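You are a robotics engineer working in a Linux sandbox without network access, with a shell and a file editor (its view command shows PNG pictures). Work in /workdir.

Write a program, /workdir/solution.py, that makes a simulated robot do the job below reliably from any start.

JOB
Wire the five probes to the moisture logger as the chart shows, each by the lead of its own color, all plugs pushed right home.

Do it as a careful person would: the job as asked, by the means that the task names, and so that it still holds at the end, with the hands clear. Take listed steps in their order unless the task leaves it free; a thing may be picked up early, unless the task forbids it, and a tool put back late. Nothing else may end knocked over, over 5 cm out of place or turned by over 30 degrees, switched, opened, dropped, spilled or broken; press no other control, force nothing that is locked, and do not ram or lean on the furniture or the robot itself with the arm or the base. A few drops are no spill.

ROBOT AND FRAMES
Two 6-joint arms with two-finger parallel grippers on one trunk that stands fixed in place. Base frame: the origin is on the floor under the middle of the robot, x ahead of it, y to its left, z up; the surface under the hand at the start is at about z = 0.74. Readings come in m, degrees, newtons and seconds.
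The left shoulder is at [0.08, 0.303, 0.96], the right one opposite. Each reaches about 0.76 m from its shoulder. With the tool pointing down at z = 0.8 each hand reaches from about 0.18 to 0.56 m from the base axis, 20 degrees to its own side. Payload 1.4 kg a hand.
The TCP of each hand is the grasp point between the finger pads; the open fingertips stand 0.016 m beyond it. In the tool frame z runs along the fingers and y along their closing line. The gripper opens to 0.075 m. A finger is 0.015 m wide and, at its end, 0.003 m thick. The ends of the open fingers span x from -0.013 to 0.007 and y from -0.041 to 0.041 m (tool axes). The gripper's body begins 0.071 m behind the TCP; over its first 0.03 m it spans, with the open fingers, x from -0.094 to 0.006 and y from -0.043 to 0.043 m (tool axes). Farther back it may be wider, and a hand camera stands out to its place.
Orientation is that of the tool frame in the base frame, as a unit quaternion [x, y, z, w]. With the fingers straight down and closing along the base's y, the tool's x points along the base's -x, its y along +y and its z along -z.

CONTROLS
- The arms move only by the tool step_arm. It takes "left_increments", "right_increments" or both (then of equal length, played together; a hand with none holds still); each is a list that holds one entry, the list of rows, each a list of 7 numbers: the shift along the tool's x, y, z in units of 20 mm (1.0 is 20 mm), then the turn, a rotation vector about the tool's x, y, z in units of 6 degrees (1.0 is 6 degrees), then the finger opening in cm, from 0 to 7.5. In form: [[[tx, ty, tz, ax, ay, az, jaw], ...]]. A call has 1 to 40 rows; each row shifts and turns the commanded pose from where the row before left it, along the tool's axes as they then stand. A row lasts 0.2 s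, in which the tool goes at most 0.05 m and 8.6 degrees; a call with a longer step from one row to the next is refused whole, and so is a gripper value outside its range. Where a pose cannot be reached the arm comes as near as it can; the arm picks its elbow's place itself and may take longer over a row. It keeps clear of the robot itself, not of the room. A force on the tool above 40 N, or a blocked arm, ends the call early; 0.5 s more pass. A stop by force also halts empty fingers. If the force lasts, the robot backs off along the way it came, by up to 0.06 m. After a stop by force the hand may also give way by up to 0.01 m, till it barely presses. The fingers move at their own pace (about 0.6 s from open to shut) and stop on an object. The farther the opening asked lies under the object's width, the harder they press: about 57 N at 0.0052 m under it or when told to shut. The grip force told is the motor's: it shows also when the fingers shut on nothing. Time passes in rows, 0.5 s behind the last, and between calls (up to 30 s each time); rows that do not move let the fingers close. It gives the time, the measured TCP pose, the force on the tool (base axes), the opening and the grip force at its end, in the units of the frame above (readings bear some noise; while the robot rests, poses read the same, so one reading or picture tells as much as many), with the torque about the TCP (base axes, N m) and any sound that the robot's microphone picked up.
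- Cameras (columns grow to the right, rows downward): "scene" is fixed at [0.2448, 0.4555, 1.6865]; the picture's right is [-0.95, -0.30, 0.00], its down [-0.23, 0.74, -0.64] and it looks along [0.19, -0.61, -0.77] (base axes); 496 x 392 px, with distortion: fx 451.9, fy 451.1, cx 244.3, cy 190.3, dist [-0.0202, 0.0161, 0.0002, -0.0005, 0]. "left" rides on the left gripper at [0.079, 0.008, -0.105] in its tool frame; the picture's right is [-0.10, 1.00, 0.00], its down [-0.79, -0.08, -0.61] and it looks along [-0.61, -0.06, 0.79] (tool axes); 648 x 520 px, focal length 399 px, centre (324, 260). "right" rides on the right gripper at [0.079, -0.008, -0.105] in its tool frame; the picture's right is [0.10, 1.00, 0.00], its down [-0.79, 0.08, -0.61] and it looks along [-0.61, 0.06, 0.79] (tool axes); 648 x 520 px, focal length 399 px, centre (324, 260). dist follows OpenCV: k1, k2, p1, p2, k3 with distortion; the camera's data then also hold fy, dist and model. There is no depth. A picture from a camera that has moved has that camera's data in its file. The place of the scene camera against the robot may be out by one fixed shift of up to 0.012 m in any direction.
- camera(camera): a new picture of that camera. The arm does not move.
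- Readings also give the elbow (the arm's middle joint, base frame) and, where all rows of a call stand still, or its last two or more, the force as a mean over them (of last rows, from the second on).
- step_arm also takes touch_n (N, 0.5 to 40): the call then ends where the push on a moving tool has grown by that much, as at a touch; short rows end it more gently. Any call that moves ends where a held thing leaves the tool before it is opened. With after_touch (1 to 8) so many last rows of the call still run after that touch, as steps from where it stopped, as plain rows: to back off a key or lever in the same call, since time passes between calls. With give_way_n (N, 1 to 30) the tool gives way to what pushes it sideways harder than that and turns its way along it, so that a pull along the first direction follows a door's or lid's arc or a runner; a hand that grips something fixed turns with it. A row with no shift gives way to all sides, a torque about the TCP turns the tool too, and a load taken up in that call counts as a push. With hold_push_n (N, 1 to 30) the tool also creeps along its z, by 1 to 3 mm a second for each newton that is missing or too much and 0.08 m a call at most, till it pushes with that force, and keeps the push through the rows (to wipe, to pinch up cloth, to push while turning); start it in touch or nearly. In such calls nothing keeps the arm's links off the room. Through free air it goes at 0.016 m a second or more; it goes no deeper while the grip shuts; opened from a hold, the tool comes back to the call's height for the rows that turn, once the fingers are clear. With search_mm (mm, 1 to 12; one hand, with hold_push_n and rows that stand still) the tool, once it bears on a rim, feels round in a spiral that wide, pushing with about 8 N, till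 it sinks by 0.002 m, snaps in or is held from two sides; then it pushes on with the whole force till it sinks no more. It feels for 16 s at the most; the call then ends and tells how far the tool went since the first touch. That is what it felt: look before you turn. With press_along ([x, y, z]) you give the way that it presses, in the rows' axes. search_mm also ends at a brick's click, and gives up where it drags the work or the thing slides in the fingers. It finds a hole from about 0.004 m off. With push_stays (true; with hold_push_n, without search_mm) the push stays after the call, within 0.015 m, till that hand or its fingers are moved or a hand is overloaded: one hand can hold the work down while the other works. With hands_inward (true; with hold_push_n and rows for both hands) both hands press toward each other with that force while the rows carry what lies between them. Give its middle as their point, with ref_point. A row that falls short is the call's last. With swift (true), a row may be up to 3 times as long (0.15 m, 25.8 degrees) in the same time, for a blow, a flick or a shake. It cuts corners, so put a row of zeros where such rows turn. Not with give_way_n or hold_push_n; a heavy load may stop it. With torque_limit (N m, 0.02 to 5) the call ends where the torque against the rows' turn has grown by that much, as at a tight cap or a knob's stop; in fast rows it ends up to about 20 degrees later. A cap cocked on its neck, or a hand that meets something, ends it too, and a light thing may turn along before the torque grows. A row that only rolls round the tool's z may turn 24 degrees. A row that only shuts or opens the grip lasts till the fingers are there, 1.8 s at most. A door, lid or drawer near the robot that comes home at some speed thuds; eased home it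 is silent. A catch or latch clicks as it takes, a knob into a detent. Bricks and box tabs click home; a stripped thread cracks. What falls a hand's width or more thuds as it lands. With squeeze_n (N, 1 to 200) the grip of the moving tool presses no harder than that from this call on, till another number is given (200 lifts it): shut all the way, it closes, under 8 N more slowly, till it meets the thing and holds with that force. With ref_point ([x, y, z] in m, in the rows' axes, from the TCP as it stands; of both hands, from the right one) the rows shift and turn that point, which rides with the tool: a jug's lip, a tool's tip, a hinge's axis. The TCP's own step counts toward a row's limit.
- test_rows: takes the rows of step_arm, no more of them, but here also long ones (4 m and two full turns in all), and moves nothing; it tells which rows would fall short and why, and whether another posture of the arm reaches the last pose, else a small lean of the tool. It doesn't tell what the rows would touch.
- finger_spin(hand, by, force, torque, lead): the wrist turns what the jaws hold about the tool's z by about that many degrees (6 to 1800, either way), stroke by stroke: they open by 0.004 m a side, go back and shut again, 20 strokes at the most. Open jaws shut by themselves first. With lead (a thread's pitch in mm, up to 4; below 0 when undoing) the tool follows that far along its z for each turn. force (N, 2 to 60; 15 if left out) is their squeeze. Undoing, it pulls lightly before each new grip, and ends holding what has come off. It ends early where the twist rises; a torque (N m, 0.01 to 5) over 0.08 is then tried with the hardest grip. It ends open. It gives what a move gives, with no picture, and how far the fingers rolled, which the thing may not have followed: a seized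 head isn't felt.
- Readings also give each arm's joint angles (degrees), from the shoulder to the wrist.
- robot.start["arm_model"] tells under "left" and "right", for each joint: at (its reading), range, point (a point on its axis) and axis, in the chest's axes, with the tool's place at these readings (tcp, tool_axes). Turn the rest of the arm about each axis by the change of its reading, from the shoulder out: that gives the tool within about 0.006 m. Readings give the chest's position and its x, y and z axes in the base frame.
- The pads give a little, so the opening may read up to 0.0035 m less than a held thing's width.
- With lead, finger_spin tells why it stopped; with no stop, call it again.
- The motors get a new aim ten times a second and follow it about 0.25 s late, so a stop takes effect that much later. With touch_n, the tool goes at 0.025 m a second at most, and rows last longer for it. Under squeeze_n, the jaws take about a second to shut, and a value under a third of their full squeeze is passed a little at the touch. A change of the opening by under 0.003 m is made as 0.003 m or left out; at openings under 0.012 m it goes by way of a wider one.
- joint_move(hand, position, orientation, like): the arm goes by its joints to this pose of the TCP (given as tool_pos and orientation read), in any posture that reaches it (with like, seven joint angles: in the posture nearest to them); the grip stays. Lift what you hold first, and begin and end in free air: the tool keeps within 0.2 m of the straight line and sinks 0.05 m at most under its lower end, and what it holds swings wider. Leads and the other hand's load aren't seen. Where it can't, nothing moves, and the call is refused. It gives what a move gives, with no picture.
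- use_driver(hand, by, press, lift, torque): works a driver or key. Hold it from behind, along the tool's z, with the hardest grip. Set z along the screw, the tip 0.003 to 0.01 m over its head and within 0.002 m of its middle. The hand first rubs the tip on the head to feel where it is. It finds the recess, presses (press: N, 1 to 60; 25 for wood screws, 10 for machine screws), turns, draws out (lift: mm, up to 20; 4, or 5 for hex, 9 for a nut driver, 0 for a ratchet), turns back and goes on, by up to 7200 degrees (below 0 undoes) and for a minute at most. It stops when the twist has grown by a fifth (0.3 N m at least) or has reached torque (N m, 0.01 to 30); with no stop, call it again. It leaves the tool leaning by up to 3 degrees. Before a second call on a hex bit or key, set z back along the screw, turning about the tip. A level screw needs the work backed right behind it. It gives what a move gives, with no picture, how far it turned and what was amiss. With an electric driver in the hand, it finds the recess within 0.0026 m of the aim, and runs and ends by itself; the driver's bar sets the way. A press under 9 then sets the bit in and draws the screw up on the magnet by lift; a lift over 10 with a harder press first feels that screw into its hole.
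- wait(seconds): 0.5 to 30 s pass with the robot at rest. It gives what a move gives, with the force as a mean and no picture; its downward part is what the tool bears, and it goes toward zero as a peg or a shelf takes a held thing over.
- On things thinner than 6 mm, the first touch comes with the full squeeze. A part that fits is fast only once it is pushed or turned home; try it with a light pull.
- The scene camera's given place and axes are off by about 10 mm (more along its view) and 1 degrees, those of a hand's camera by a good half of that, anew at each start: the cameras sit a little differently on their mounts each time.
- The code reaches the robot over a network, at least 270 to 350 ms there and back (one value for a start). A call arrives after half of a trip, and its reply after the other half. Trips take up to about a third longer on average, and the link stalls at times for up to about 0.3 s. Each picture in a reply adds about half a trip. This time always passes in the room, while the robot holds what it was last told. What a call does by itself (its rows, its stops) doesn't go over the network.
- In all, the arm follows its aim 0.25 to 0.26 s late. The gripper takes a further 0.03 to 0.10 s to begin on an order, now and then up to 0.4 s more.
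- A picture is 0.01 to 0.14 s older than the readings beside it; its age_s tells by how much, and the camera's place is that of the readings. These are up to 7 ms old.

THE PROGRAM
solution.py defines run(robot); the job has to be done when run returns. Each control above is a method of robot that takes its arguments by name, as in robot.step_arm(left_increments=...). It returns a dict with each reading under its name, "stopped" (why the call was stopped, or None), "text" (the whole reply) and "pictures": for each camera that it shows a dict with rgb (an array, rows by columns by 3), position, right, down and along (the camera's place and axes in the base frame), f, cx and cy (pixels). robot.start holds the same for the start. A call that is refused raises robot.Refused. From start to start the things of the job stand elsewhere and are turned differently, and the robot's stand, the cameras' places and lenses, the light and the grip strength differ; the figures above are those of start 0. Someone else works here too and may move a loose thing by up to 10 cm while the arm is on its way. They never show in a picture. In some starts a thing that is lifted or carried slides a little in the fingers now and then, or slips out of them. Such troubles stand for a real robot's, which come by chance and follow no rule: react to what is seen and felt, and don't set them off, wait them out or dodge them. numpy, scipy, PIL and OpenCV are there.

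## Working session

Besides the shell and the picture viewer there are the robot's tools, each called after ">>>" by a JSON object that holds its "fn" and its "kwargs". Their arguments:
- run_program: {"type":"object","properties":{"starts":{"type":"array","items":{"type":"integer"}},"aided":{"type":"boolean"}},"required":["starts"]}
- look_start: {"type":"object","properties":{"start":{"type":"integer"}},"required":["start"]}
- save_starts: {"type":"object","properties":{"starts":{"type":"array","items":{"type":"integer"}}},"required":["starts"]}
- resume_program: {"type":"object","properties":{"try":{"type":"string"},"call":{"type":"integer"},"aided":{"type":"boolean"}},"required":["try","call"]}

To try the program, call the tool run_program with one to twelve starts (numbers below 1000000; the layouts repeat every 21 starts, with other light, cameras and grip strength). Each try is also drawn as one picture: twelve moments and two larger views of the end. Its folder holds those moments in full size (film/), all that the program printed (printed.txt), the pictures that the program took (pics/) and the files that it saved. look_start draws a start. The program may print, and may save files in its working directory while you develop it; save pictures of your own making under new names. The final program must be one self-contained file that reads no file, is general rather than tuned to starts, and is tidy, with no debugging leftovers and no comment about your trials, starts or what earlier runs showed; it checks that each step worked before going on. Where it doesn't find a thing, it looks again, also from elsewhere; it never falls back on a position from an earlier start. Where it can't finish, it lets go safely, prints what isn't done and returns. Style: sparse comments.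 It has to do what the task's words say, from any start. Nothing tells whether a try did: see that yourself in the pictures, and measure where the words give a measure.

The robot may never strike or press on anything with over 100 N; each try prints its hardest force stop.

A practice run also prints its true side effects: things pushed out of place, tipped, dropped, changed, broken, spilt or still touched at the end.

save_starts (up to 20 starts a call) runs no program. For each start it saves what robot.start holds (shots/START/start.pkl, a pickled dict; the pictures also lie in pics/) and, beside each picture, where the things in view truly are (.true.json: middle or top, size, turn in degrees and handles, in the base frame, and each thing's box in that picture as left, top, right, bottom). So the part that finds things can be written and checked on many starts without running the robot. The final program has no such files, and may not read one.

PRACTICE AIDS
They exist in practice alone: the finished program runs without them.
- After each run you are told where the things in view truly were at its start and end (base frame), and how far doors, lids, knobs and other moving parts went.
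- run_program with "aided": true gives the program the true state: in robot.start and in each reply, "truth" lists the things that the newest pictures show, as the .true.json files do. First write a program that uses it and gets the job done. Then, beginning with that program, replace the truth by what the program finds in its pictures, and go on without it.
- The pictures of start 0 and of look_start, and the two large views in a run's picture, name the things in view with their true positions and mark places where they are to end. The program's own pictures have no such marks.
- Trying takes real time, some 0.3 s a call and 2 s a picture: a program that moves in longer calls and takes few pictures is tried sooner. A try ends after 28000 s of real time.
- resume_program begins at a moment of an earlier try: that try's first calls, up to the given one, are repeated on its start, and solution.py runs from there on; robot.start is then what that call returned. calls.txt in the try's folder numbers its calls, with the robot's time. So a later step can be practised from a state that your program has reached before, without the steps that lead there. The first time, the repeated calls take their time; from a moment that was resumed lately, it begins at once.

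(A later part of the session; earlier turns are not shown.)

```bash
cd /workdir && wc -l src/*.py && cat src/core.py src/dbg.py src/view.py
```

```text
   186 src/arm.py
   249 src/bench.py
   165 src/core.py
    67 src/dbg.py
    36 src/e20.py
    41 src/e21.py
    15 src/e25.py
   638 src/job.py
    89 src/motion0.py
   372 src/plan.py
   332 src/see.py
   129 src/view.py
  2319 total
import collections
import functools
import itertools

import cv2
import numpy as np
from scipy.optimize import least_squares
from scipy.sparse.csgraph import dijkstra, minimum_spanning_tree
from scipy.spatial import KDTree
from scipy.spatial.transform import Rotation as Rot

UP = np.array([0.0, 0.0, 1.0])
JOINTS = [0, 1, 3, 4, 5, 6]
LAG_RISING = np.radians([0.24, 1.07, 0.72, 0.64, 0.66, 0.53])
LAG_FALLING = np.radians([-0.28, -1.06, -1.1, -0.68, -0.66, -0.58])
BACKLASH = np.radians([0.2, 0, 0, 0, 0, 0])
STIFFNESS = np.array([80.0, 80, 80, 10, 10, 10])
# A finger in sections along the tool's z: z, x of its sloping flank, thickness.
FINGER = [(0.016, -0.004, 0.003), (0.0, -0.016, 0.006), (-0.03, -0.042, 0.016), (-0.054, -0.094, 0.028)]
FINGERTIPS = np.array([[0.0024, -0.0411, 0.016], [0.0024, 0.0411, 0.016]])

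TABLE, PORT_Z, PROBE_TOP, SOCKET_Z = 0.74, 0.7853, 0.79, 0.81
PORT_PITCH, PORT_RADIUS, PORT_SETBACK, SOCKET_RADIUS = 0.0454, 0.0095, 0.004, 0.014
PLUG_RADIUS, PLUG_HALF, PIN_RADIUS, PIN_LENGTH = 0.0065, 0.0142, 0.002, 0.014
MAP_CORNER, MAP_SIZE, MAP_CELL = np.array([0.1, -1.1]), (230, 550), 0.004
CORD_RADIUS, CORD_LENGTH, LEAD_LENGTH, LANE_STEP = 0.002, 0.426, 0.53, 0.025
PINCH, LEVER, HOVER, TRAVEL_Z, HOIST_Z = np.array([-0.001, 0.0, 0.0095]), 0.033, 0.06, 0.89, 1.39
COLOURS = ("blue", "green", "yellow", "white", "red")
ENDS = ("port", "probe")

Lay = collections.namedtuple("Lay", "cost poses roll line", defaults=[None] * 3)
Grasp = collections.namedtuple("Grasp", "cost arm centre axis part tilt opening angles which", defaults=[None] * 8)
# The parts by which a lead is taken; the neck is the raised cord just behind a plug.
Part = collections.namedtuple("Part", "radius height setback squeeze openings")
PLUG = Part(PLUG_RADIUS, PLUG_RADIUS, 0, 200, (0.0098, 0.0142))
NECK = Part(0.003, 0.006, 0.026, 12, (0.0008, 0.0142))
CORD = Part(CORD_RADIUS, CORD_RADIUS, 0, 8, (0.0008, 0.0052))


def unit(v):
    v = np.asarray(v, float)
    return v / max(np.linalg.norm(v), 1e-12)


def norm(v):
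    return float(np.linalg.norm(v))


def turn(v):
    return cv2.Rodrigues(np.asarray(v, float))[0]


def turn_of(R):
    return Rot.from_matrix(R).as_rotvec()


def heading(deg):
    return np.array([np.cos(np.radians(deg)), np.sin(np.radians(deg)), 0.0])


def frame(z, x):
    """Axes with the given z and with x as near to the given one as can be."""
    z = unit(z)
    x = unit(x - np.dot(x, z) * z)
    return np.column_stack([x, np.cross(z, x), z])


def wrap(angle):
    return (angle + np.pi) % (2 * np.pi) - np.pi


def flat(v):
    return np.asarray(v, float) * [1, 1, 0]


def at_height(p, z):
    return flat(p) + UP * z


def lengths(v):
    return np.linalg.norm(v, axis=-1)


def other(end):
    return ENDS[end == ENDS[0]]


def shortfall(value, wanted):
    return np.maximum(wanted - value, 0)


def distances(points, others):
    return KDTree(np.vstack([*others, [9, 9, 9]])).query(points)[0]


def circle(radius, count=36):
    angle = np.linspace(0, 2 * np.pi, count, endpoint=False)
    return radius * np.column_stack([np.cos(angle), np.sin(angle), 0 * angle])


def turns(axis, angles):
    return Rot.from_rotvec(np.multiply.outer(np.atleast_1d(angles), axis)).as_matrix()


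class Kinematics:
    """A base yaw, three parallel pitch joints, a wrist yaw and a roll."""

    def __init__(self, start, side):
        model = start["arm_model"][side]
        chest = np.array(start["chest position"])
        self.at = np.radians(model["at"])[JOINTS]
        self.range = np.radians(model["range"])[JOINTS]
        self.point = np.array(model["point"])[JOINTS] + chest
        self.axis = np.array([unit(model["axis"][k]) for k in JOINTS])
        self.tcp = np.array(model["tcp"]) + chest
        self.axes = Rot.from_matrix(np.array(model["tool_axes"]).T).as_matrix()
        wrist = self.point[5] + self.axis[5] * np.dot(self.point[4] - self.point[5], self.axis[5])
        self.wrist = self.axes.T @ (wrist - self.tcp)
        outward = np.cross(self.axis[1], UP)
        self.bearing = np.arctan2(outward[1], outward[0])
        chain = np.vstack([self.point[1:4], wrist]) - self.point[0]
        chain = chain @ outward - 1j * chain[:, 2]
        self.shoulder, self.links = chain[0], np.diff(chain)
        self.range[2] = self.at[2] - np.angle(self.links[1] / self.links[0]) + 0.35, self.range[2, 1] - 0.17
        self.range[4] += 0.2, -0.2
        self.pitch = np.arctan2(-self.axes[2, 2], self.axes[:, 2] @ outward)
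        self.yaw = np.arcsin(self.axes[:, 2] @ self.axis[1])
        self.yaw_sign = np.sign(np.cross(self.axis[4], self.axes[:, 2]) @ self.axis[1])

    def forward(self, q):
        """The tool's position and axes, and a point on each joint's axis."""
        R, t = np.eye(3), np.zeros(3)
        points = np.empty((6, 3))
        for i, d in enumerate(q - self.at):
            points[i] = R @ self.point[i] + t
            R = R @ turn(self.axis[i] * d)
            t = points[i] - R @ self.point[i]
        return R @ self.tcp + t, R @ self.axes, points

    def inverse(self, p, R):
        """Joint angles for one pose or many; the elbow is straight where the arm is too short."""
        single = np.ndim(R) == 2 and np.ndim(p) == 1
        R = np.reshape(R, (-1, 3, 3))
        w = p + R @ self.wrist - self.point[0]
        R = np.broadcast_to(R, (len(w), 3, 3))
        z = R[:, :, 2]
        bearing = np.arctan2(w[:, 1], w[:, 0])
        c, s = np.cos(bearing), np.sin(bearing)
        pitch = wrap(np.arctan2(-z[:, 2], z[:, 0] * c + z[:, 1] * s) - self.pitch)
        upper, fore, last = self.links
        span = np.hypot(w[:, 0], w[:, 1]) - 1j * w[:, 2] - self.shoulder - last * np.exp(1j * pitch)
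        cosine = (abs(span) ** 2 - abs(upper) ** 2 - abs(fore) ** 2) / (2 * abs(upper * fore))
        elbow = np.arccos(np.clip(cosine, -1, 1)) - np.angle(fore / upper)
        lift = np.angle(span / (upper + fore * np.exp(1j * elbow)))
        yaw = (np.arcsin(np.clip(z[:, 1] * c - z[:, 0] * s, -1, 1)) - self.yaw) * self.yaw_sign
        swivel = wrap(bearing - self.bearing)
        rest = (turns(UP, swivel) @ turns(self.axis[1], pitch) @ turns(self.axis[4], yaw)).transpose(0, 2, 1)
        roll = Rot.from_matrix(rest @ R @ self.axes.T).as_rotvec() @ self.axis[5]
        q = np.column_stack([swivel * self.axis[0, 2], lift, elbow, pitch - lift - elbow, yaw, roll])
        q = wrap(q + self.at)
        return q[0] if single else q

    def margin(self, q):
        """Degrees to the nearest joint stop; a straight elbow and a sideways wrist count as stops."""
        return np.degrees(np.minimum(q - self.range[:, 0], self.range[:, 1] - q)).min(axis=-1)


import os, pickle, time
np.set_printoptions(precision=1,suppress=True,linewidth=250)
_LOG=open('log.txt','w') if not globals().get('OFFLINE') else None
_N=[0,0]
PARAM=eval(open('/workdir/param').read().strip() or '{}') if not globals().get('OFFLINE') else {}
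RESUME=PARAM.get('resume')
VIEWS=[]
TRUTH={}
def log(*a):
    print(*a,file=_LOG,flush=True)
class Spy:
    def __init__(s,robot): s.r=robot; s.start=robot.start; s.Refused=robot.Refused
    def __getattr__(s,name):
        def f(**k):
            _N[0]+=1
            if _N[0]>PARAM.get('limit',1500): raise SystemError('limit')
            r=getattr(s.r,name)(**k)
            if name=='step_arm': _N[1]=_N[0]
            if name=='camera' and k['camera']!='scene':
                s.last=r; TRUTH['now']=r.get('truth',[]); TRUTH['pic']=r['pictures'][k['camera']]
            return r
        return f
def trace(x,reply=None):
    if reply is None:
        x.n=_N[0]; x.truth=TRUTH.get('now'); x.picture=TRUTH.get('pic')
        VIEWS.append(dict(n=x.n,side=x.arm.side,opening=x.opening,errors=x.arm.errors.copy(),truth=x.truth,q=x.q,held=x.held,picture={k:v for k,v in x.picture.items() if k!='rgb'}))
        log(f'#{_N[0]} pic',x.arm.side,'p',x.p*1000)
    else:
        extra=[l for l in reply['text'].split('\n') if not any(w in l[:24] for w in ('t:','_tool_pos','_orientation','_ft_','_opening','_finger','_joint','_elbow','chest','_mean','joints allow','stops so')) or l.startswith('stopped')]
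        log(f'#{_N[0]}',x.side,'t',reply['t'],'p',1000*x.pose()[0],'lag',np.degrees(x.kin.inverse(*x.aim)-x.q),'F',np.array(reply[x.side+'_ft_force']),'open',round(x.opening*1000,1),reply[x.side+'_finger_force'],'elbow',reply[x.side+'_joint angles'][3],round(np.degrees(x.q[2]),1),extra or '')
def dump(job):
    pickle.dump(dict(views=VIEWS,start={k:v for k,v in job.robot.start.items()},errors={a.side:a.errors for a in job.arms},mounts={a.side:a.mount for a in job.arms},bench={k:v for k,v in job.bench.__dict__.items()}),open('state.pkl','wb'))
def true_plugs(view,colour):
    out=[]
    for t in view.truth or []:
        if t['name']==colour+' probe plug': out.append(t)
    return out
def true_held(view,colour):
    T=true_plugs(view,colour)
    if not T: return ''
    t=min(T,key=lambda t:norm(np.array(t['centre'])-view.p))
    return f"true {t['centre']} tilt {t['tilt']} yaw {t['yaw']}"
def checkpoint(job):
    log('CHECKPOINT',_N[1])
    pickle.dump(dict(start=dict(job.robot.start),n=_N[1],busy=job.busy and job.busy.side,bench=job.bench.__dict__,arms=[{k:v for k,v in a.__dict__.items() if k not in ('robot','kin')} for a in job.arms]),open(f'ck{_N[1]}.pkl','wb'))
def restore(robot):
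    S=pickle.load(open(RESUME,'rb')); spy=Spy(robot); spy.start=S['start']; job=Job(spy); _N[0]=_N[1]=S['n']
    job.bench.__dict__.update(S['bench'])
    for a,d in zip(job.arms,S['arms']):
        a.__dict__.update(d)
        if a.side==S['busy']: job.busy=a
    return job
def true_alpha(view,colour):
    T=true_plugs(view,colour)
    if not T: return ''
    t=min(T,key=lambda t:norm(np.array(t['centre'])-view.p))
    A=np.arange(-30,130,0.5); ax=np.column_stack([np.sin(np.radians(A)),0*A,np.cos(np.radians(A))])
    tilt=np.degrees(np.arccos(-(ax@view.R.T)[:,2])); tilt=np.minimum(tilt,180-tilt); e=abs(tilt-t['tilt'])
    k=[i for i in range(1,len(A)-1) if e[i]<=e[i-1] and e[i]<e[i+1] and e[i]<3]
    return 'TRUE '+'/'.join('%.0f'%A[i] for i in k)
def true_all(view,colour,job):
    T=view.truth or []
    lg=[t for t in T if 'logger' in t['name']]
    if lg and view.arm is job.nearest(job.bench.ports()[2]): TRUTH['off']=flat(job.bench.boxes()[0][0]-lg[0]['centre'])
    return 'TRUE '+' '.join(str((np.array(t['centre'])+TRUTH.get('off',0))*1000)+str(t['tilt']) for t in true_plugs(view,colour))


class View:
    """A picture of a hand camera, placed by that arm's calibration."""

    def __init__(self, picture, arm):
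        self.arm, self.q, self.opening, self.held = arm, arm.q + arm.slack, arm.opening, arm.held
        self.rgb = np.ascontiguousarray(picture["rgb"][..., :3])
        self.focal, self.centre = float(picture["f"]), np.array([picture["cx"], picture["cy"]], float)
        self.size = np.array(self.rgb.shape[1::-1])
        self.tone = np.log(cv2.GaussianBlur(self.rgb.astype(np.float32), (0, 0), 0.7) + 8)
        self.warm, self.cool = self.tone[..., 0] - self.tone[..., 1], self.tone[..., 2] - self.tone[..., 1]
        self.bright = self.tone.max(axis=2)
        self.table = (self.warm < -0.17) & (self.cool > -0.3) & (self.cool < 0.12)
        self.level = np.median(self.bright[self.table]) if self.table.any() else 4.5
        self.place()

    def place(self):
        self.p, self.R = self.arm.pose(self.q)
        self.origin, self.axes = self.arm.eye(self.p, self.R)
        hidden = np.zeros(self.rgb.shape[:2], np.uint8)
        parts = [[(x, y, z) for x in (0.007, -0.094) for y in (-0.09, 0.09) for z in (-0.054, -0.1)]]
        for sign in (-1, 1):
            cuts = [[(x, sign * (self.opening / 2 + y), z) for x in (0.007, flank) for y in (0, thick + 0.002)]
                    for z, flank, thick in FINGER]
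            parts += [a + b for a, b in zip(cuts, cuts[1:])]
        if self.held is not None:
            tip, axis = self.held[:2]
            ring = circle(1.0, 12) @ frame(axis, np.array([0.0, 1, 0])).T
            for radius, ends in ((PIN_RADIUS, (0, PIN_LENGTH)), (PLUG_RADIUS, (PIN_LENGTH, 0.06))):
                parts.append(np.vstack([tip - end * axis + radius * ring for end in ends]))
        for part in parts:
            cv2.fillConvexPoly(hidden, cv2.convexHull(np.int32(self.project(self.p + np.array(part) @ self.R.T))), 1)
        self.free = cv2.dilate(hidden, np.ones((5, 5), np.uint8)) == 0

    def project(self, points):
        c = (points - self.origin) @ self.axes
        return c[..., :2] / np.maximum(c[..., 2:], 1e-3) * self.focal + self.centre

    def rays(self, uv):
        return (np.asarray(uv, float) - self.centre) / self.focal @ self.axes[:, :2].T + self.axes[:, 2]

    def on_plane(self, uv, z):
        d = self.rays(uv)
        return self.origin + d * (z - self.origin[2]) / np.minimum(d[..., 2:], -1e-3)

    def inside(self, uv, margin=0):
        return np.all((uv >= margin) & (uv < self.size - 1 - margin), axis=-1)

    def shows(self, points):
        uv = self.project(points)
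        return self.inside(uv, 2) & (sample(self.free, uv) > 0.5)

    def shade(self, colour):
        """An image that is above zero where the picture has that colour."""
        warm, cool = self.warm, self.cool
        if colour == "white":
            terms = [0.2 - abs(warm), 0.2 - abs(cool + 0.04), self.bright - self.level - 0.2]
        else:
            terms = {"blue": [cool - 0.25], "green": [-cool - 0.3, -warm - 0.25], "red": [warm - 0.45, cool + 0.45],
                     "yellow": [-cool - 0.42, warm + 0.2, 0.27 - warm],
                     "wood": [warm - 0.15, -cool - 0.15]}[colour]
        return np.min(terms, axis=0)

    def tint(self, colour):
        """An image that goes evenly from 0 on the table to about 1 on a lead of that colour."""
        if colour == "white":
            return 0.8 * (self.bright - self.level) + 1.2 * (self.warm + 0.37)
        if colour == "red":
            return (self.warm + 0.37) / 1.4
        return (self.cool + 0.06) / {"blue": 0.65, "green": -0.55, "yellow": -0.8}[colour]

    def from_above(self, z, cell=0.001):
        """Points of a level grid under the camera, and where each lies in the picture."""
        half = 1.25 * max(self.origin[2] - z, 0.02)
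        steps = np.arange(-half, half, cell)
        points = np.dstack(np.meshgrid(steps, steps, [0.0], indexing="ij")) + at_height(self.origin, z)
        return points, self.project(points)


def camera_axes(picture):
    return Rot.from_matrix(np.column_stack([picture[k] for k in ("right", "down", "along")])).as_matrix()


def sample(image, uv):
    places = np.clip(uv, -9, 9999).astype(np.float32).reshape(-1, 2)
    grid = np.resize(places, (max(-(-len(places) // 1000), 1), 1000, 2))
    out = cv2.remap(np.float32(image), grid, None, cv2.INTER_LINEAR, borderMode=cv2.BORDER_REPLICATE)
    return out.reshape((-1,) + image.shape[2:])[:len(places)].reshape(np.shape(uv)[:-1] + image.shape[2:])


def peaks(score, least, size):
    score = np.float32(score)
    return np.nonzero((score > least) & (score == cv2.dilate(score, np.ones((size, size), np.uint8))))


def hoop(*radii):
    n = max(radii)
    kernel = np.zeros((2 * n + 1, 2 * n + 1), np.uint8)
    for radius in radii:
        kernel[tuple(np.rint(circle(radius, 24)[:, :2].T + n).astype(int))] = 1
    return kernel


def fit_outline(view, image, outline, x, spread, reaches=(6, 3, 2), least=0.1):
    """Move a model until its outline lies on edges of the image.

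    outline(x) gives points of the outline and points just outside them, where the image is lower;
    spread is how far each of the model's numbers may be off. Returns x and which points lie on an edge.
    """
    x = first = np.array(x, float)
    for reach in reaches:
        uv, outer = (view.project(points) for points in outline(x))
        normal = (outer - uv) / np.maximum(lengths(outer - uv), 1e-9)[:, None]
        steps = np.arange(-reach - 1, reach + 1.01, 0.5)
        profile = sample(image, uv[:, None] + steps[:, None] * normal[:, None])
        drop = profile[:, :-4] - profile[:, 4:]
        weight = np.maximum(drop - 0.7 * drop.max(axis=1, keepdims=True), 0) ** 2 + 1e-12
        weight *= np.abs(np.arange(drop.shape[1]) - drop.argmax(axis=1)[:, None]) <= 3
        shift = weight @ steps[2:-2] / weight.sum(axis=1)
        seen = (drop.max(axis=1) > least) & view.inside(uv, 3)
        edge = np.sum(uv * normal, axis=1) + shift

        def misses(y):
            return np.sum(view.project(outline(y)[0]) * normal, axis=1) - edge

        x = least_squares(lambda y: np.r_[misses(y)[seen], (y - first) / spread], x, x_scale=spread,
                          loss="cauchy", f_scale=max(0.6, reach / 4), max_nfev=12).x
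    return x, seen & (np.abs(misses(x)) < 1.0)
```

```bash
cd /workdir && cat src/arm.py
```

```text
class Arm:
    """One arm. Its poses are true ones: the readings as corrected by the calibration."""

    def __init__(self, robot, side):
        self.robot, self.side = robot, side
        self.sign = 1 if side == "left" else -1
        self.kin = Kinematics(robot.start, side)
        self.base = flat(self.kin.point[0])
        self.errors, self.slack, self.snapped = np.zeros(15), np.zeros(6), False
        self.read(robot.start)
        self.aim = self.told
        self.jaw, self.mount, self.held, self.tether = 7.5, None, None, None

    def read(self, reply):
        side = self.side
        self.told = np.array(reply[side + "_tool_pos"]), Rot.from_quat(reply[side + "_orientation"]).as_matrix()
        self.q = self.kin.inverse(*self.told)
        self.flipped = np.radians(reply[side + "_joint angles"][3]) < self.kin.range[2, 0] - 0.35
        self.opening = reply[side + "_opening"]
        self.snapped = self.snapped or "snap" in reply["text"]

    def pose(self, q=None):
        p, R, _ = self.kin.forward((self.q + self.slack if q is None else q) + self.errors[:6])
        return p + self.errors[12:], R

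    def eye(self, p, R):
        return p + R @ (self.mount[0] + self.errors[6:9]), R @ turn(self.errors[9:12]) @ self.mount[1]

    def joints(self, p, R):
        return self.kin.inverse(p - self.errors[12:], R) - self.errors[:6]

    def margin(self, p, R):
        return self.kin.margin(self.joints(p, R))

    def upright(self, p, toward, lean=0.0):
        """Fingers down, the camera to one side, then leant so that the fingers point away from the base."""
        return turn(np.cross(unit(flat(p) - self.base), UP) * np.radians(lean)) @ frame(-UP, toward)

    def look(self):
        picture = self.robot.camera(camera=self.side)["pictures"][self.side]
        if self.mount is None:
            p, R = self.told
            self.mount = R.T @ (picture["position"] - p), R.T @ camera_axes(picture)
        view = View(picture, self)
        trace(view)
        return view

    def play(self, track, rest=2, **options):
        """Command a row of joint angles, as finely as the rows ask. False if the arm was stopped."""
        poses, last = [], self.kin.inverse(*self.aim)
        for q in track:
            probe = [self.kin.forward(last + (q - last) * u)[:2] for u in np.linspace(0, 1, 9)]
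            need = max(max(norm(b[0] - a[0]) / 0.036, np.degrees(norm(turn_of(a[1].T @ b[1]))) / 7)
                       for a, b in zip(probe, probe[1:]))
            count = max(int(np.ceil(8 * need)), 1)
            poses += [self.kin.forward(last + (q - last) * k / count)[:2] for k in range(1, count + 1)]
            last = q
        poses += (poses[-1:] or [self.aim]) * rest
        for k in range(0, len(poses), 40):
            rows = []
            for p, R in poses[k:k + 40]:
                shift, spin = self.aim[1].T @ (p - self.aim[0]), np.degrees(turn_of(self.aim[1].T @ R))
                rows.append([float(v) for v in (*shift / 0.02, *spin / 6, self.jaw)])
                self.aim = p, R
            reply = self.robot.step_arm(**{self.side + "_increments": [rows]}, **options)
            self.read(reply)
            trace(self, reply)
            lag = self.kin.inverse(*self.aim) - self.q
            self.slack = np.where(abs(lag) > np.radians(0.15), -BACKLASH * np.sign(lag), self.slack)
            if reply["stopped"] or "out of reach" in reply["text"] or self.flipped:
                self.settle()
                return False
        return True

    def settle(self):
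        """Make the commanded pose known again, with the elbow up, after a call that ended early."""
        q = np.clip(self.q, *self.kin.range.T)
        p, R = self.aim = self.kin.forward(q)[:2]
        try:
            self.read(self.robot.joint_move(hand=self.side, position=p.tolist(), like=np.insert(np.degrees(q), 2, 0).tolist(),
                                            orientation=Rot.from_matrix(R).as_quat().tolist()))
        except self.robot.Refused as refusal:
            log('! refused', refusal)
            self.aim = self.told

    def leading(self, track):
        """The aims that bring the joints, which lag by their friction, along a track."""
        aims, q, aim = [], self.q + self.slack, self.kin.inverse(*self.aim)
        for target in track:
            moves = np.abs(target - q) > np.radians(0.08)
            aim = np.where(moves, target + np.where(target > q, LAG_RISING + BACKLASH, LAG_FALLING - BACKLASH), aim)
            q = np.where(moves, target, q)
            aims.append(aim)
        return aims

    def line(self, start, end, step):
        (p0, R0), (p1, R1) = start, end
        spin = turn_of(R0.T @ R1)
        count = int(np.ceil(max(norm(p1 - p0) / step, np.degrees(norm(spin)) / 6, 1)))
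        return [(p0 + (p1 - p0) * k / count, R0 @ turn(spin * k / count)) for k in range(1, count + 1)]

    def follow(self, poses, rest=2):
        track = [self.joints(*pose) for pose in poses]
        return self.play(self.leading([q for q in track if self.kin.margin(q) > -3]), rest)

    def move(self, p, R=None, step=0.025, rest=2):
        now = self.pose()
        return self.follow(self.line(now, (p, now[1] if R is None else R), step), rest)

    def travel(self, p, R):
        """Go up, across above all that stands on the table, and down; higher where a held lead would hang slack."""
        def raised(p, R):
            rise = max(TRAVEL_Z - hand_at(p, R, self.opening)[:, 2].min(), 0)
            lifts = [rise]
            if self.tether is not None:
                taut = self.tether[2] + np.sqrt(max(0.3 ** 2 - norm(flat(p - self.tether)) ** 2, 0))
                lifts = np.linspace(max(min(taut, 1.06) - p[2], rise), rise, 4)
            inward = unit(self.base - flat(p))
            places = np.array([p + lift * UP + k * rise * inward for k in np.arange(0, 1.01, 0.1) for lift in lifts])
            return places[np.minimum(self.margin(places, R), 2).argmax()], R

        now = self.pose()
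        first, last = raised(*now), raised(p, R)
        track = np.linspace(self.joints(*first), self.joints(*last), 40)
        if self.kin.margin(track[-1]) < -3:
            return False
        count = np.degrees(np.abs(track[-1] - track[0]) * [1.5, 1.5, 1.5, 1, 1, 1]).max() / 6
        across = [raised(*self.pose(q)) for q in np.linspace(track[0], track[-1], int(count) + 2)[1:]]
        return self.follow(self.line(now, first, 0.03) + across + self.line(last, (p, R), 0.025))

    def inch(self, step, rows=1):
        """Turn joints by small angles against their friction; the others get an aim that leaves them where they are."""
        lag = np.where(step > 0, LAG_RISING, LAG_FALLING)
        lead = (self.kin.inverse(*self.aim) - self.q) / lag
        lead = lag * np.where(lead > 0.4, np.minimum(lead, 2), 0.9)
        aim = np.where(abs(step) > 0.001, step + lead + BACKLASH * np.sign(step) + self.slack, (LAG_RISING + LAG_FALLING) / 2)
        return self.play([self.q + aim - step * rest for rest in np.linspace(0, 1, rows)[::-1]])

    def tip(self, pose=None):
        """The tip of the held plug, or else of the fingers."""
        p, R = pose or self.pose()
        return p + R @ (FINGERTIPS.mean(axis=0) if self.held is None else self.held[0])

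    def jacobian(self):
        p, R, points = self.kin.forward(self.q)
        axes = np.array([turn_of(self.kin.forward(self.q + 1e-3 * step)[1] @ R.T) for step in np.eye(6)]) / 1e-3
        return np.cross(axes, self.tip((p, R)) - points).T

    def rise(self, height):
        """Move the tip up or down by the shoulder alone, along an arc that friction cannot bend."""
        z = self.tip()[2]
        self.inch(np.eye(6)[1] * height / self.jacobian()[2, 1])
        return self.tip()[2] - z

    def touch_down(self, z, known):
        """Lower the held tip onto a surface at about that height, or at just that height if it is known."""
        self.rise(z - 0.003 - self.tip()[2])
        for _ in range(6):
            if (known and self.tip()[2] < z + 0.0006) or self.rise(-0.004) > -0.002:
                break

    def steer(self, target):
        """Move the held tip by the wrist alone onto the shoulder's arc through the target."""
        for _ in range(4):
            step, jacobian = np.zeros(6), self.jacobian()
            step[3:5] = np.linalg.solve(jacobian[:, [1, 3, 4]], target - self.tip())[1:]
            log('  steer', np.degrees(step[3:5] * 10))
            if norm(jacobian @ step) < 0.0004:
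                break
            self.inch(np.clip(step, -0.04, 0.04), 4)

    def press(self, force, rows=1, q=None):
        """Aim the joints so far beyond where they stand that the held tip bears with this force."""
        spring = force @ self.jacobian() / STIFFNESS
        q = self.q if q is None else q
        aim = q + spring + np.clip(2 * spring + 10 * (q - self.q), LAG_FALLING, LAG_RISING)
        return self.play(np.linspace(self.kin.inverse(*self.aim), aim, rows + 1)[1:], 1)

    def grip(self, jaw, rest=1, **options):
        self.jaw = jaw
        return self.play([], rest, **options)

    def holds(self, part=NECK):
        return part.openings[0] < self.opening < part.openings[1]
```

```bash
cd /workdir && cat src/see.py
```

```text
def find_fingertips(views):
    """The pixels of the open fingertips: what is never table in any of the pictures is finger."""
    warm = np.min([cv2.GaussianBlur(view.warm, (0, 0), 0.8) for view in views], axis=0)
    tips = []
    for left, root in ((150, 130), (370, 470)):
        part = warm[150:300, left:left + 130]
        mask = np.uint8(part > (np.median(part[:15]) + np.median(warm[310:340, root:root + 30])) / 2)
        count, labels, stats, _ = cv2.connectedComponentsWithStats(
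            cv2.morphologyEx(mask, cv2.MORPH_OPEN, np.ones((3, 3))))
        if count < 2:
            return None
        v, u = np.nonzero(labels == 1 + stats[1:, 4].argmax())
        tips.append([left + u[v < v.min() + 5].mean(), 150 + v.min()])
    tips = np.array(tips)
    return tips if tips[:, 1].min() > 152 and 180 < norm(tips[0] - tips[1]) < 285 else None


def find_rings(view):
    """The pixels of the middles of the free ports: grey discs on black."""
    points, uv = view.from_above(PORT_Z)
    grey = view.tone.mean(axis=2)
    plan = sample(grey, uv)
    score = cv2.erode(plan * view.shows(points), hoop(6)) - cv2.dilate(plan, hoop(13))
    found = []
    for centre in points[peaks(cv2.GaussianBlur(score, (0, 0), 1), 0.2, 15)]:
        def outline(x):
            stretch = np.array([[1 + x[2], x[4], 0], [x[4], 1 + x[3], 0], [0, 0, 1]])
            return [centre + flat(x[:3]) + circle(PORT_RADIUS * k) @ stretch for k in (1, 1.01)]

        x, good = fit_outline(view, grey, outline, np.zeros(5), np.array([0.005, 0.005, 0.2, 0.2, 0.1]), (4, 2))
        if good.mean() > 0.75:
            found.append(view.project(centre + flat(x[:3])))
    return np.reshape(found, (-1, 2))


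def find_sockets(view):
    """The colour and the pixel of each free socket: an evenly coloured disc with a dark hole."""
    points, uv = view.from_above(SOCKET_Z)
    plan = sample(view.bright, uv)
    low, high = cv2.erode(plan, hoop(6, 10)), cv2.dilate(plan, hoop(6, 10))
    depth = np.maximum(low - cv2.GaussianBlur(plan, (0, 0), 0.8), 0) * (high - low < 0.3) * view.shows(points)
    found = []
    for i, j in zip(*peaks(depth, 0.12, 15)):
        rim = view.project(points[i, j] + circle(0.008, 12))
        colours = [c for c in COLOURS if np.mean(sample(view.shade(c), rim) > 0) > 0.8]
        near = np.s_[max(i - 3, 0):i + 4, max(j - 3, 0):j + 4]
        if colours:
            found.append((colours[0], np.average(uv[near].reshape(-1, 2), axis=0, weights=depth[near].ravel())))
    return found


def row_of_ports(points):
    """Which of the points are five in a row at the ports' pitch, from the robot's left to its right."""
    for first, last in itertools.permutations(points, 2):
        if first[1] > last[1] and abs(norm(last - first) / (4 * PORT_PITCH) - 1) < 0.15:
            gaps = lengths(np.linspace(first, last, 5)[:, None] - points)
            if gaps.min(axis=1).max() < 0.006:
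                return gaps.argmin(axis=1)
    return None


def marks_on(view, centre, axis, along, across=(0,)):
    """Pixels of a grid, given in mm along and across rods, as these face the camera."""
    side = np.cross(axis, centre - view.origin)
    side /= lengths(side)[..., None]
    grid = np.array(list(itertools.product(along, across))) / 1000
    return view.project(centre[..., None, :] + grid[:, :1] * axis[..., None, :] + grid[:, 1:] * side[..., None, :])


def plug_likeness(view, colour, centre, axis):
    """How well the body of a plug at each of these poses fills a patch of its colour: up to 2."""
    tint = view.tint(colour)
    core = marks_on(view, centre, axis, (-10, -5, 0, 5, 10))
    full = np.maximum(sample(tint, core).mean(axis=-1, keepdims=True), 0.6)

    def share(along, across):
        return np.clip(3 * sample(tint, marks_on(view, centre, axis, along, across)) / full - 1, 0, 1).mean(axis=-1)

    body = share((-12, -6, 0, 6, 12), (-4.5, 0, 4.5)) * np.minimum(
        1.6 * np.mean(sample(view.shade(colour), core) > 0, axis=-1), 1)
    return body + 0.5 * (1 - share((-10, 0, 10), (-9, 9))) + 0.5 * (1 - share((-19, 19), (-5, 5)))


def cylinder_outline(view, centre, axis, radius, half, ends=(-1, 1)):
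    sight = centre - view.origin
    across = unit(np.cross(axis, sight))
    bulge = np.cross(axis, across) * np.sign(sight @ axis)
    edge = [(centre + s * half * axis + k * radius * across, k * across)
            for s in np.linspace(-0.85, 0.85, 8) for k in (-1, 1)]
    edge += [(centre + k * half * axis + radius * (np.cos(a) * across + k * np.sin(a) * bulge), k * axis)
             for a in np.radians(np.linspace(40, 140, 8)) for k in ends]
    points, outward = np.array(edge).transpose(1, 0, 2)
    return points, points + 1e-4 * outward


def find_plugs(view, colour, bench, z=TABLE + PLUG_RADIUS):
    """The middle, the heading of the pin and the score of each plug that lies level at that height."""
    tint = view.tint(colour)
    width = cv2.distanceTransform(np.uint8((view.shade(colour) > -0.05) & (tint > 0.45)), cv2.DIST_L2, 5)
    v, u = peaks(width * view.free, 2, 3)
    points = view.on_plane(np.column_stack([u, v]), z)
    depth = (points - view.origin) @ view.axes[:, 2]
    radius = width[v, u] * depth / view.focal
    inland = colour != "white" or bench.mapped(bench.ground, points) > 0.006
    points = points[(radius > 0.0036) & (radius < 0.016) & (depth < 0.5) & inland & bench.in_sight(view, points)][:1500]
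    axes = circle(1.0, 36)
    centres = points[:, None, None] + np.array([-0.005, 0, 0.005])[:, None, None] * axes
    centres, axes = centres.reshape(-1, 3), np.broadcast_to(axes, centres.shape).reshape(-1, 3)
    score = plug_likeness(view, colour, centres, axes)
    centres, axes, score = centres[score > 1.5], axes[score > 1.5], score[score > 1.5]
    relief, body, pin = (sample(view.bright, marks_on(view, centres, axes, along))
                         for along in ((-22, -20, -18), (-5, 0, 5), (20, 22, 24)))
    score += 0.5 * np.clip((np.minimum(body.mean(axis=1), pin.mean(axis=1)) - relief.min(axis=1)) / 0.8, 0, 1)
    if colour == "white":
        score -= np.maximum(0.4 - sample(view.table, marks_on(view, centres, axes, (-15, 0, 15), (-13, 13))).mean(axis=1), 0)
    found = []
    while len(score) and score.max() > 2.2 and len(found) < 4:
        centre, axis = centres[score.argmax()], axes[score.argmax()]

        def plug(x):
            return centre + flat(x[:3]) + x[3] * (view.origin - centre) / (view.origin - centre)[2], turn(UP * x[2]) @ axis

        x, good = fit_outline(view, np.clip(tint, 0.1, 0.9),
                              lambda x: cylinder_outline(view, *plug(x), PLUG_RADIUS, PLUG_HALF),
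                              np.zeros(4), np.array([0.003, 0.003, 0.15, 0.006]), (5, 3, 2))
        if good.mean() > 0.36 and view.shows(centre + np.outer([-0.022, 0, 0.022], axis)).all():
            found.append((centre + flat(x[:3]), plug(x)[1], score.max(), good.mean()))
        offset = centres - centre
        score[(abs(offset @ axis) < 0.028) & (abs(offset @ np.cross(UP, axis)) < 0.01)] = 0
    return found


def merge_plugs(views, colour, bench):
    """The plugs that these pictures agree on, the surest first."""
    seen = [(centre, axis, (score - 2.1) * (0.3 + edges) * (unit(view.origin - centre)[2] / norm(view.origin - centre)) ** 2)
            for view in views for centre, axis, score, edges in find_plugs(view, colour, bench)]
    centres, axes, weights = (np.array(part) for part in zip(*seen)) if seen else np.zeros((3, 0))
    plugs = []
    while weights.any() and len(plugs) < 2:
        close = lengths(centres[:, None] - centres) < 0.012
        group = close[(close @ weights).argmax()]
        best = (weights * group).argmax()
        plugs.append((centres[best], axes[best] * np.sign((weights * group) @ axes @ axes[best])))
        weights[group | (lengths(centres - centres[best]) > LEAD_LENGTH)] = 0
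    return plugs


def cord_mask(view, colour):
    """The pixels of thin lines of that colour."""
    shade = view.shade(colour)
    image, least = (view.bright, 0.3) if colour == "white" else (shade, 0.1)
    thin = cv2.morphologyEx(image, cv2.MORPH_TOPHAT, cv2.getStructuringElement(cv2.MORPH_ELLIPSE, (15, 15))) > least
    return cv2.morphologyEx(np.uint8(thin & (shade > 0.02) & view.free), cv2.MORPH_OPEN, np.ones((2, 2)))


def find_cord(views, colour, bench, top=0.93, least=1.0):
    """Points of a cord in space: on each ray through it, the place that the other pictures agree on."""
    masks = [cord_mask(view, colour) for view in views]
    gaps = [cv2.distanceTransform(1 - mask, cv2.DIST_L2, 5) for mask in masks]
    cloud = [np.zeros((0, 3))]
    for view, mask in zip(views, masks):
        uv = np.argwhere(mask)[np.argsort(-cv2.GaussianBlur(np.float32(mask), (0, 0), 2)[mask > 0]), ::-1]
        uv = uv[np.unique(uv // 5, axis=0, return_index=True)[1]]
        points = view.on_plane(uv[:, None], np.arange(TABLE - 0.004, top, 0.003)[:, None])
        others = [(second, gap) for second, gap in zip(views, gaps) if second is not view]
        fits = [second.shows(points) * np.maximum(
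            1 - sample(gap, second.project(points)) * lengths(points - second.origin) / second.focal / 0.004, -1)
            for second, gap in others]
        score = sum((np.maximum(fit, 0) for fit in fits), 0 * points[..., 0])
        likely = score > 0.8 * least
        for (second, _), fit in zip(others, fits):
            score[likely] += np.minimum(fit[likely], 0) * bench.in_sight(second, points[likely])
        score[likely] *= bench.in_sight(view, points[likely])
        score[:, 1:-1] = (score[:, :-2] + 2 * score[:, 1:-1] + score[:, 2:]) / 4
        best = points[np.arange(len(uv)), score.argmax(axis=1)]
        cloud.append(best[(score.max(axis=1) > least) & (lengths(best - view.origin) < 0.6)])
    return np.vstack(cloud)


def trace_cord(cloud, anchor):
    """The points of a cloud that make up one cord, its direction at each, and the way along it to each.

    The way counts from the anchor, or without one from an end.
    """
    nodes, axes, tree = [], [], KDTree(cloud)
    for point in cloud[np.unique(np.rint(cloud / 0.006), axis=0, return_index=True)[1]]:
        near = cloud[tree.query_ball_point(point, 0.014)]
        spread, directions = np.linalg.eigh(np.cov(near.T)) if len(near) > 9 else (np.zeros(3), None)
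        if spread[2] > max(3 * spread[1], 0.005 ** 2):
            axes.append(directions[:, 2])
            nodes.append(near.mean(axis=0) + axes[-1] * (axes[-1] @ (point - near.mean(axis=0))))
    if len(nodes) < 5:
        return np.zeros((0, 3)), np.zeros((0, 3)), np.zeros(0)
    count, nodes = len(nodes), np.array(nodes + [anchor] * (anchor is not None))
    gaps = lengths(nodes[:, None] - nodes)
    links = np.where(gaps < 0.014, gaps, minimum_spanning_tree(gaps * (gaps < (0.05 if anchor is None else 0.1))).toarray())
    ways = dijkstra(links, directed=False)
    ways[ways > CORD_LENGTH + 0.04] = -1
    way = ways[ways.max(axis=1).argmax() if anchor is None else -1, :count]
    return nodes[:count][way >= 0], np.array(axes)[way >= 0], way[way >= 0]


def cord_shift(view, colour, points, across):
    """How far these points of a cord must move across to lie on it in the picture, or None if it is not there."""
    shifts = np.arange(-0.018, 0.0181, 0.0005)
    uv = view.project(points + np.multiply.outer(shifts, across)[:, None])
    score = sample(cv2.GaussianBlur(np.float32(cord_mask(view, colour)), (0, 0), 2), uv).mean(axis=1) - 12 * abs(shifts)
    return shifts[score.argmax()] if score.max() > 0.25 else None


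def crowding(view, centre, axis):
    """How much of the room for a finger beside a plug is taken up by cords."""
    grid = np.array(list(itertools.product(np.linspace(-0.011, 0.007, 7), np.linspace(0.009, 0.017, 5), [0])))
    marks = at_height(centre, TABLE + CORD_RADIUS) + np.array([grid, grid * [1, -1, 1]]) @ frame(UP, axis).T
    beside = abs((marks - centre) @ unit(np.cross(axis, centre - view.origin))) > PLUG_RADIUS + 0.002
    cords = np.max([cord_mask(view, colour) for colour in COLOURS], axis=0)
    return np.mean(sample(cords, view.project(marks)) * beside, axis=1).max()


def read_chart(view):
    """The index of each colour's port. The rows run from port 1 down to port 5, each led by a disc of its colour."""
    coloured, discs = [colour for colour in COLOURS if colour != "white"], []
    for colour in coloured:
        width = cv2.distanceTransform(np.uint8((view.shade(colour) > 0) & view.free), cv2.DIST_L2, 5)
        v, u = peaks(cv2.GaussianBlur(width, (0, 0), 1.5), 5, 15)
        discs.append(sorted(zip(u, v, width[v, u]), key=lambda disc: -disc[2])[:5])
    best = -np.inf, None
    for choice in map(np.array, itertools.product(*discs)):
        rays, radius = view.rays(choice[:, :2]), choice[:, 2].mean()
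        order = np.argsort(-rays[:, 2] / lengths(rays))
        for gap in range(5) if choice[:, 2].min() > 0.75 * radius else ():
            rows = np.delete(np.arange(5), gap)
            step, first = np.polyfit(rows, choice[order, :2], 1)
            if lengths(first + np.outer(rows, step) - choice[order, :2]).max() < 0.3 * radius < norm(step) / 7 < radius / 2:
                white = sample(view.tone.min(axis=2), first + gap * step + circle(0.5 * radius, 12)[:, :2]).min()
                if white > best[0]:
                    best = white, {"white": gap, **{coloured[k]: int(row) for k, row in zip(order, rows)}}
    return best[1]


def held_likeness(view, colour, centre, axis):
    """How well the edges of the body, the strain relief and the pin lie on edges of the picture."""
    across = np.cross(axis, centre - view.origin)
    across /= lengths(across)[:, None]
    near = np.cross(axis, across)
    tail_first = np.sum(axis * (centre - view.origin), axis=1) > 0

    def drop(image, inner, outer, angles):
        marks = [(a, r * np.cos(t), r * np.sin(t)) for a, r in (inner, outer) for t in np.radians(angles)]
        values = sample(image, view.project(centre[:, None] + np.array(marks) / 1000 @ np.stack([axis, near, across], axis=1)))
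        return values[:, :len(angles)] - values[:, len(angles):]

    def fit(edges):
        return sum(weight * np.tanh(drop(*edge) / scale).mean(axis=1) for *edge, scale, weight in edges)

    tint, light = np.clip(view.tint(colour), 0, 1), np.log(np.exp(view.bright) - 5)
    arc, wide = np.arange(-50, 51, 20), np.arange(-90, 91, 30)
    from_behind = [(tint, (13.5, 6.5), (14.9, 6.5), arc, 0.4, 3), (light, (-13.8, 4.5), (-14.8, 3.6), arc, 0.7, 2),
                   (light, (-24.2, 2.3), (-22.8, 2.6), wide, 0.7, 1.5)]
    from_ahead = [(tint, (13.5, 6.5), (14.9, 6.5), 180 + arc, 0.4, 3), (tint, (-13.5, 6.5), (-14.9, 6.5), arc, 0.4, 2),
                  (light, (-24.2, 2.3), (-22.8, 2.6), wide, 0.7, 1.5)]
    sides = [(tint, (a, 6), (a, 7), (-90, 90), 0.4, 0.7) for a in (-8, 0, 6, 12)]
    sides += [(light, (a, r + 0.5), (a, r - 0.5), (-90, 90), 0.7, 0.5) for a, r in ((-19, 3.3), (-22.5, 2.8))]
    pin = np.hstack([drop(view.tone, *edge) for edge in (((28, 0), (29.4, 0), (0,)), ((27.2, 1), (28.3, 1.8), (-90, 90)),
                                                         ((25, 1.5), (25, 2.5), (-90, 90)))])
    return np.where(tail_first, fit(from_behind), fit(from_ahead) - 0.5) + fit(sides) + 1.5 * np.tanh(lengths(pin) / 0.4).mean(axis=1)


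def find_held(view, colour, least=-10, most=120):
    """The tip, the axis (in the tool's axes) and the score of a plug held between these angles to the fingers, or None."""
    def plugs(x):
        axis = np.column_stack([np.sin(x[:, 0]), 0 * x[:, 0], np.cos(x[:, 0])])
        return PINCH + x[:, 1:2] * axis + x[:, 2:] * [0, 1, 0], axis

    def best(*ranges):
        x = np.array(list(itertools.product(*ranges)))
        centre, axis = plugs(x)
        score = held_likeness(view, colour, view.p + centre @ view.R.T, axis @ view.R.T)
        return x[score > score.max() - 0.02].mean(axis=0), score.max()

    angles, shifts = np.radians(np.arange(least, most + 1)), np.arange(-0.009, 0.013, 0.0003)
    x, _ = best(angles[::3], shifts[::2], [-0.0006, 0.0006])
    x, _ = best(x[:1], x[1:2], np.linspace(-0.0015, 0.0015, 21))
    x, score = best(angles, shifts, x[2:])
    (centre,), (axis,) = plugs(x[None])
    log('  held', view.n, colour, 'alpha', np.degrees(x[0]).round(1), x[1:3] * 1000, 'score', np.round(score, 1), true_alpha(view, colour))
    return (centre + (PLUG_HALF + PIN_LENGTH) * axis, axis, score) if score > 6.7 else None


def angle_of(plug):
    return np.degrees(np.arctan2(plug[1][0], plug[1][2]))


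def level_grid(centre, yaw, half, cell):
    a, b = np.meshgrid(*(np.arange(-round(h / cell), round(h / cell) + 1) * cell for h in half), indexing="ij")
    return centre + a[..., None] * heading(yaw) + b[..., None] * heading(yaw + 90)


def pattern(view, points, window=True):
    """The fine detail that a picture shows on a level grid, and how far each place of it counts."""
    plan = sample(view.tone, view.project(points))
    seen = cv2.GaussianBlur(np.float32(cv2.erode(np.uint8(view.shows(points)), np.ones((7, 7))) * window), (0, 0), 1.5)
    detail = cv2.GaussianBlur(plan, (0, 0), 1) - cv2.GaussianBlur(plan, (0, 0), 2.5)
    return detail * (seen / np.hypot(lengths(detail), 0.08))[..., None], seen


def match(wide, patch):
    """How well a pattern fits in a wider one, and by how many cells it then lies off the middle."""
    def product(a, b):
        return cv2.matchTemplate(np.float32(a), np.float32(b), cv2.TM_CCORR)

    energy = np.sum(patch[0] ** 2, axis=2)
    shared = product(wide[1] ** 2, energy) + 0.1 * energy.sum()
    score = product(wide[0], patch[0]) / np.sqrt(shared * (abs(product(np.sum(wide[0] ** 2, axis=2), patch[1] ** 2)) + 0.1 * shared))
    i, j = np.add(np.unravel_index(score[1:-1, 1:-1].argmax(), np.subtract(score.shape, 2)), 1)
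    fine = [np.clip((c - a) / max(4 * b - 2 * a - 2 * c, 1e-9), -1, 1) for a, b, c in (score[i - 1:i + 2, j], score[i, j - 1:j + 2])]
    return score[i, j], np.array([i, j]) + fine - np.array(score.shape) // 2


def find_hole(view, guess, reach):
    """The middle of the dark spot nearest to the guess, on the guess's level, or None."""
    points = level_grid(guess, 0, (reach + 0.004,) * 2, 0.0003)
    plan = cv2.GaussianBlur(sample(view.bright, view.project(points)), (0, 0), 1)
    seen = cv2.erode(np.uint8(view.shows(points)), hoop(9)) * (lengths(points - guess) < reach)
    depth = (cv2.erode(plan, hoop(9)) - cv2.dilate(plan, hoop(1, 3))) * seen
    if depth.max() < 0.25:
        return None
    near = lengths(points - points[np.unravel_index(depth.argmax(), depth.shape)]) < 0.0028
    dark = np.maximum(np.median(plan[near]) / 2 + plan[near].min() / 2 + 0.1 - plan[near], 0)
    return np.average(points[near], axis=0, weights=dark)
```

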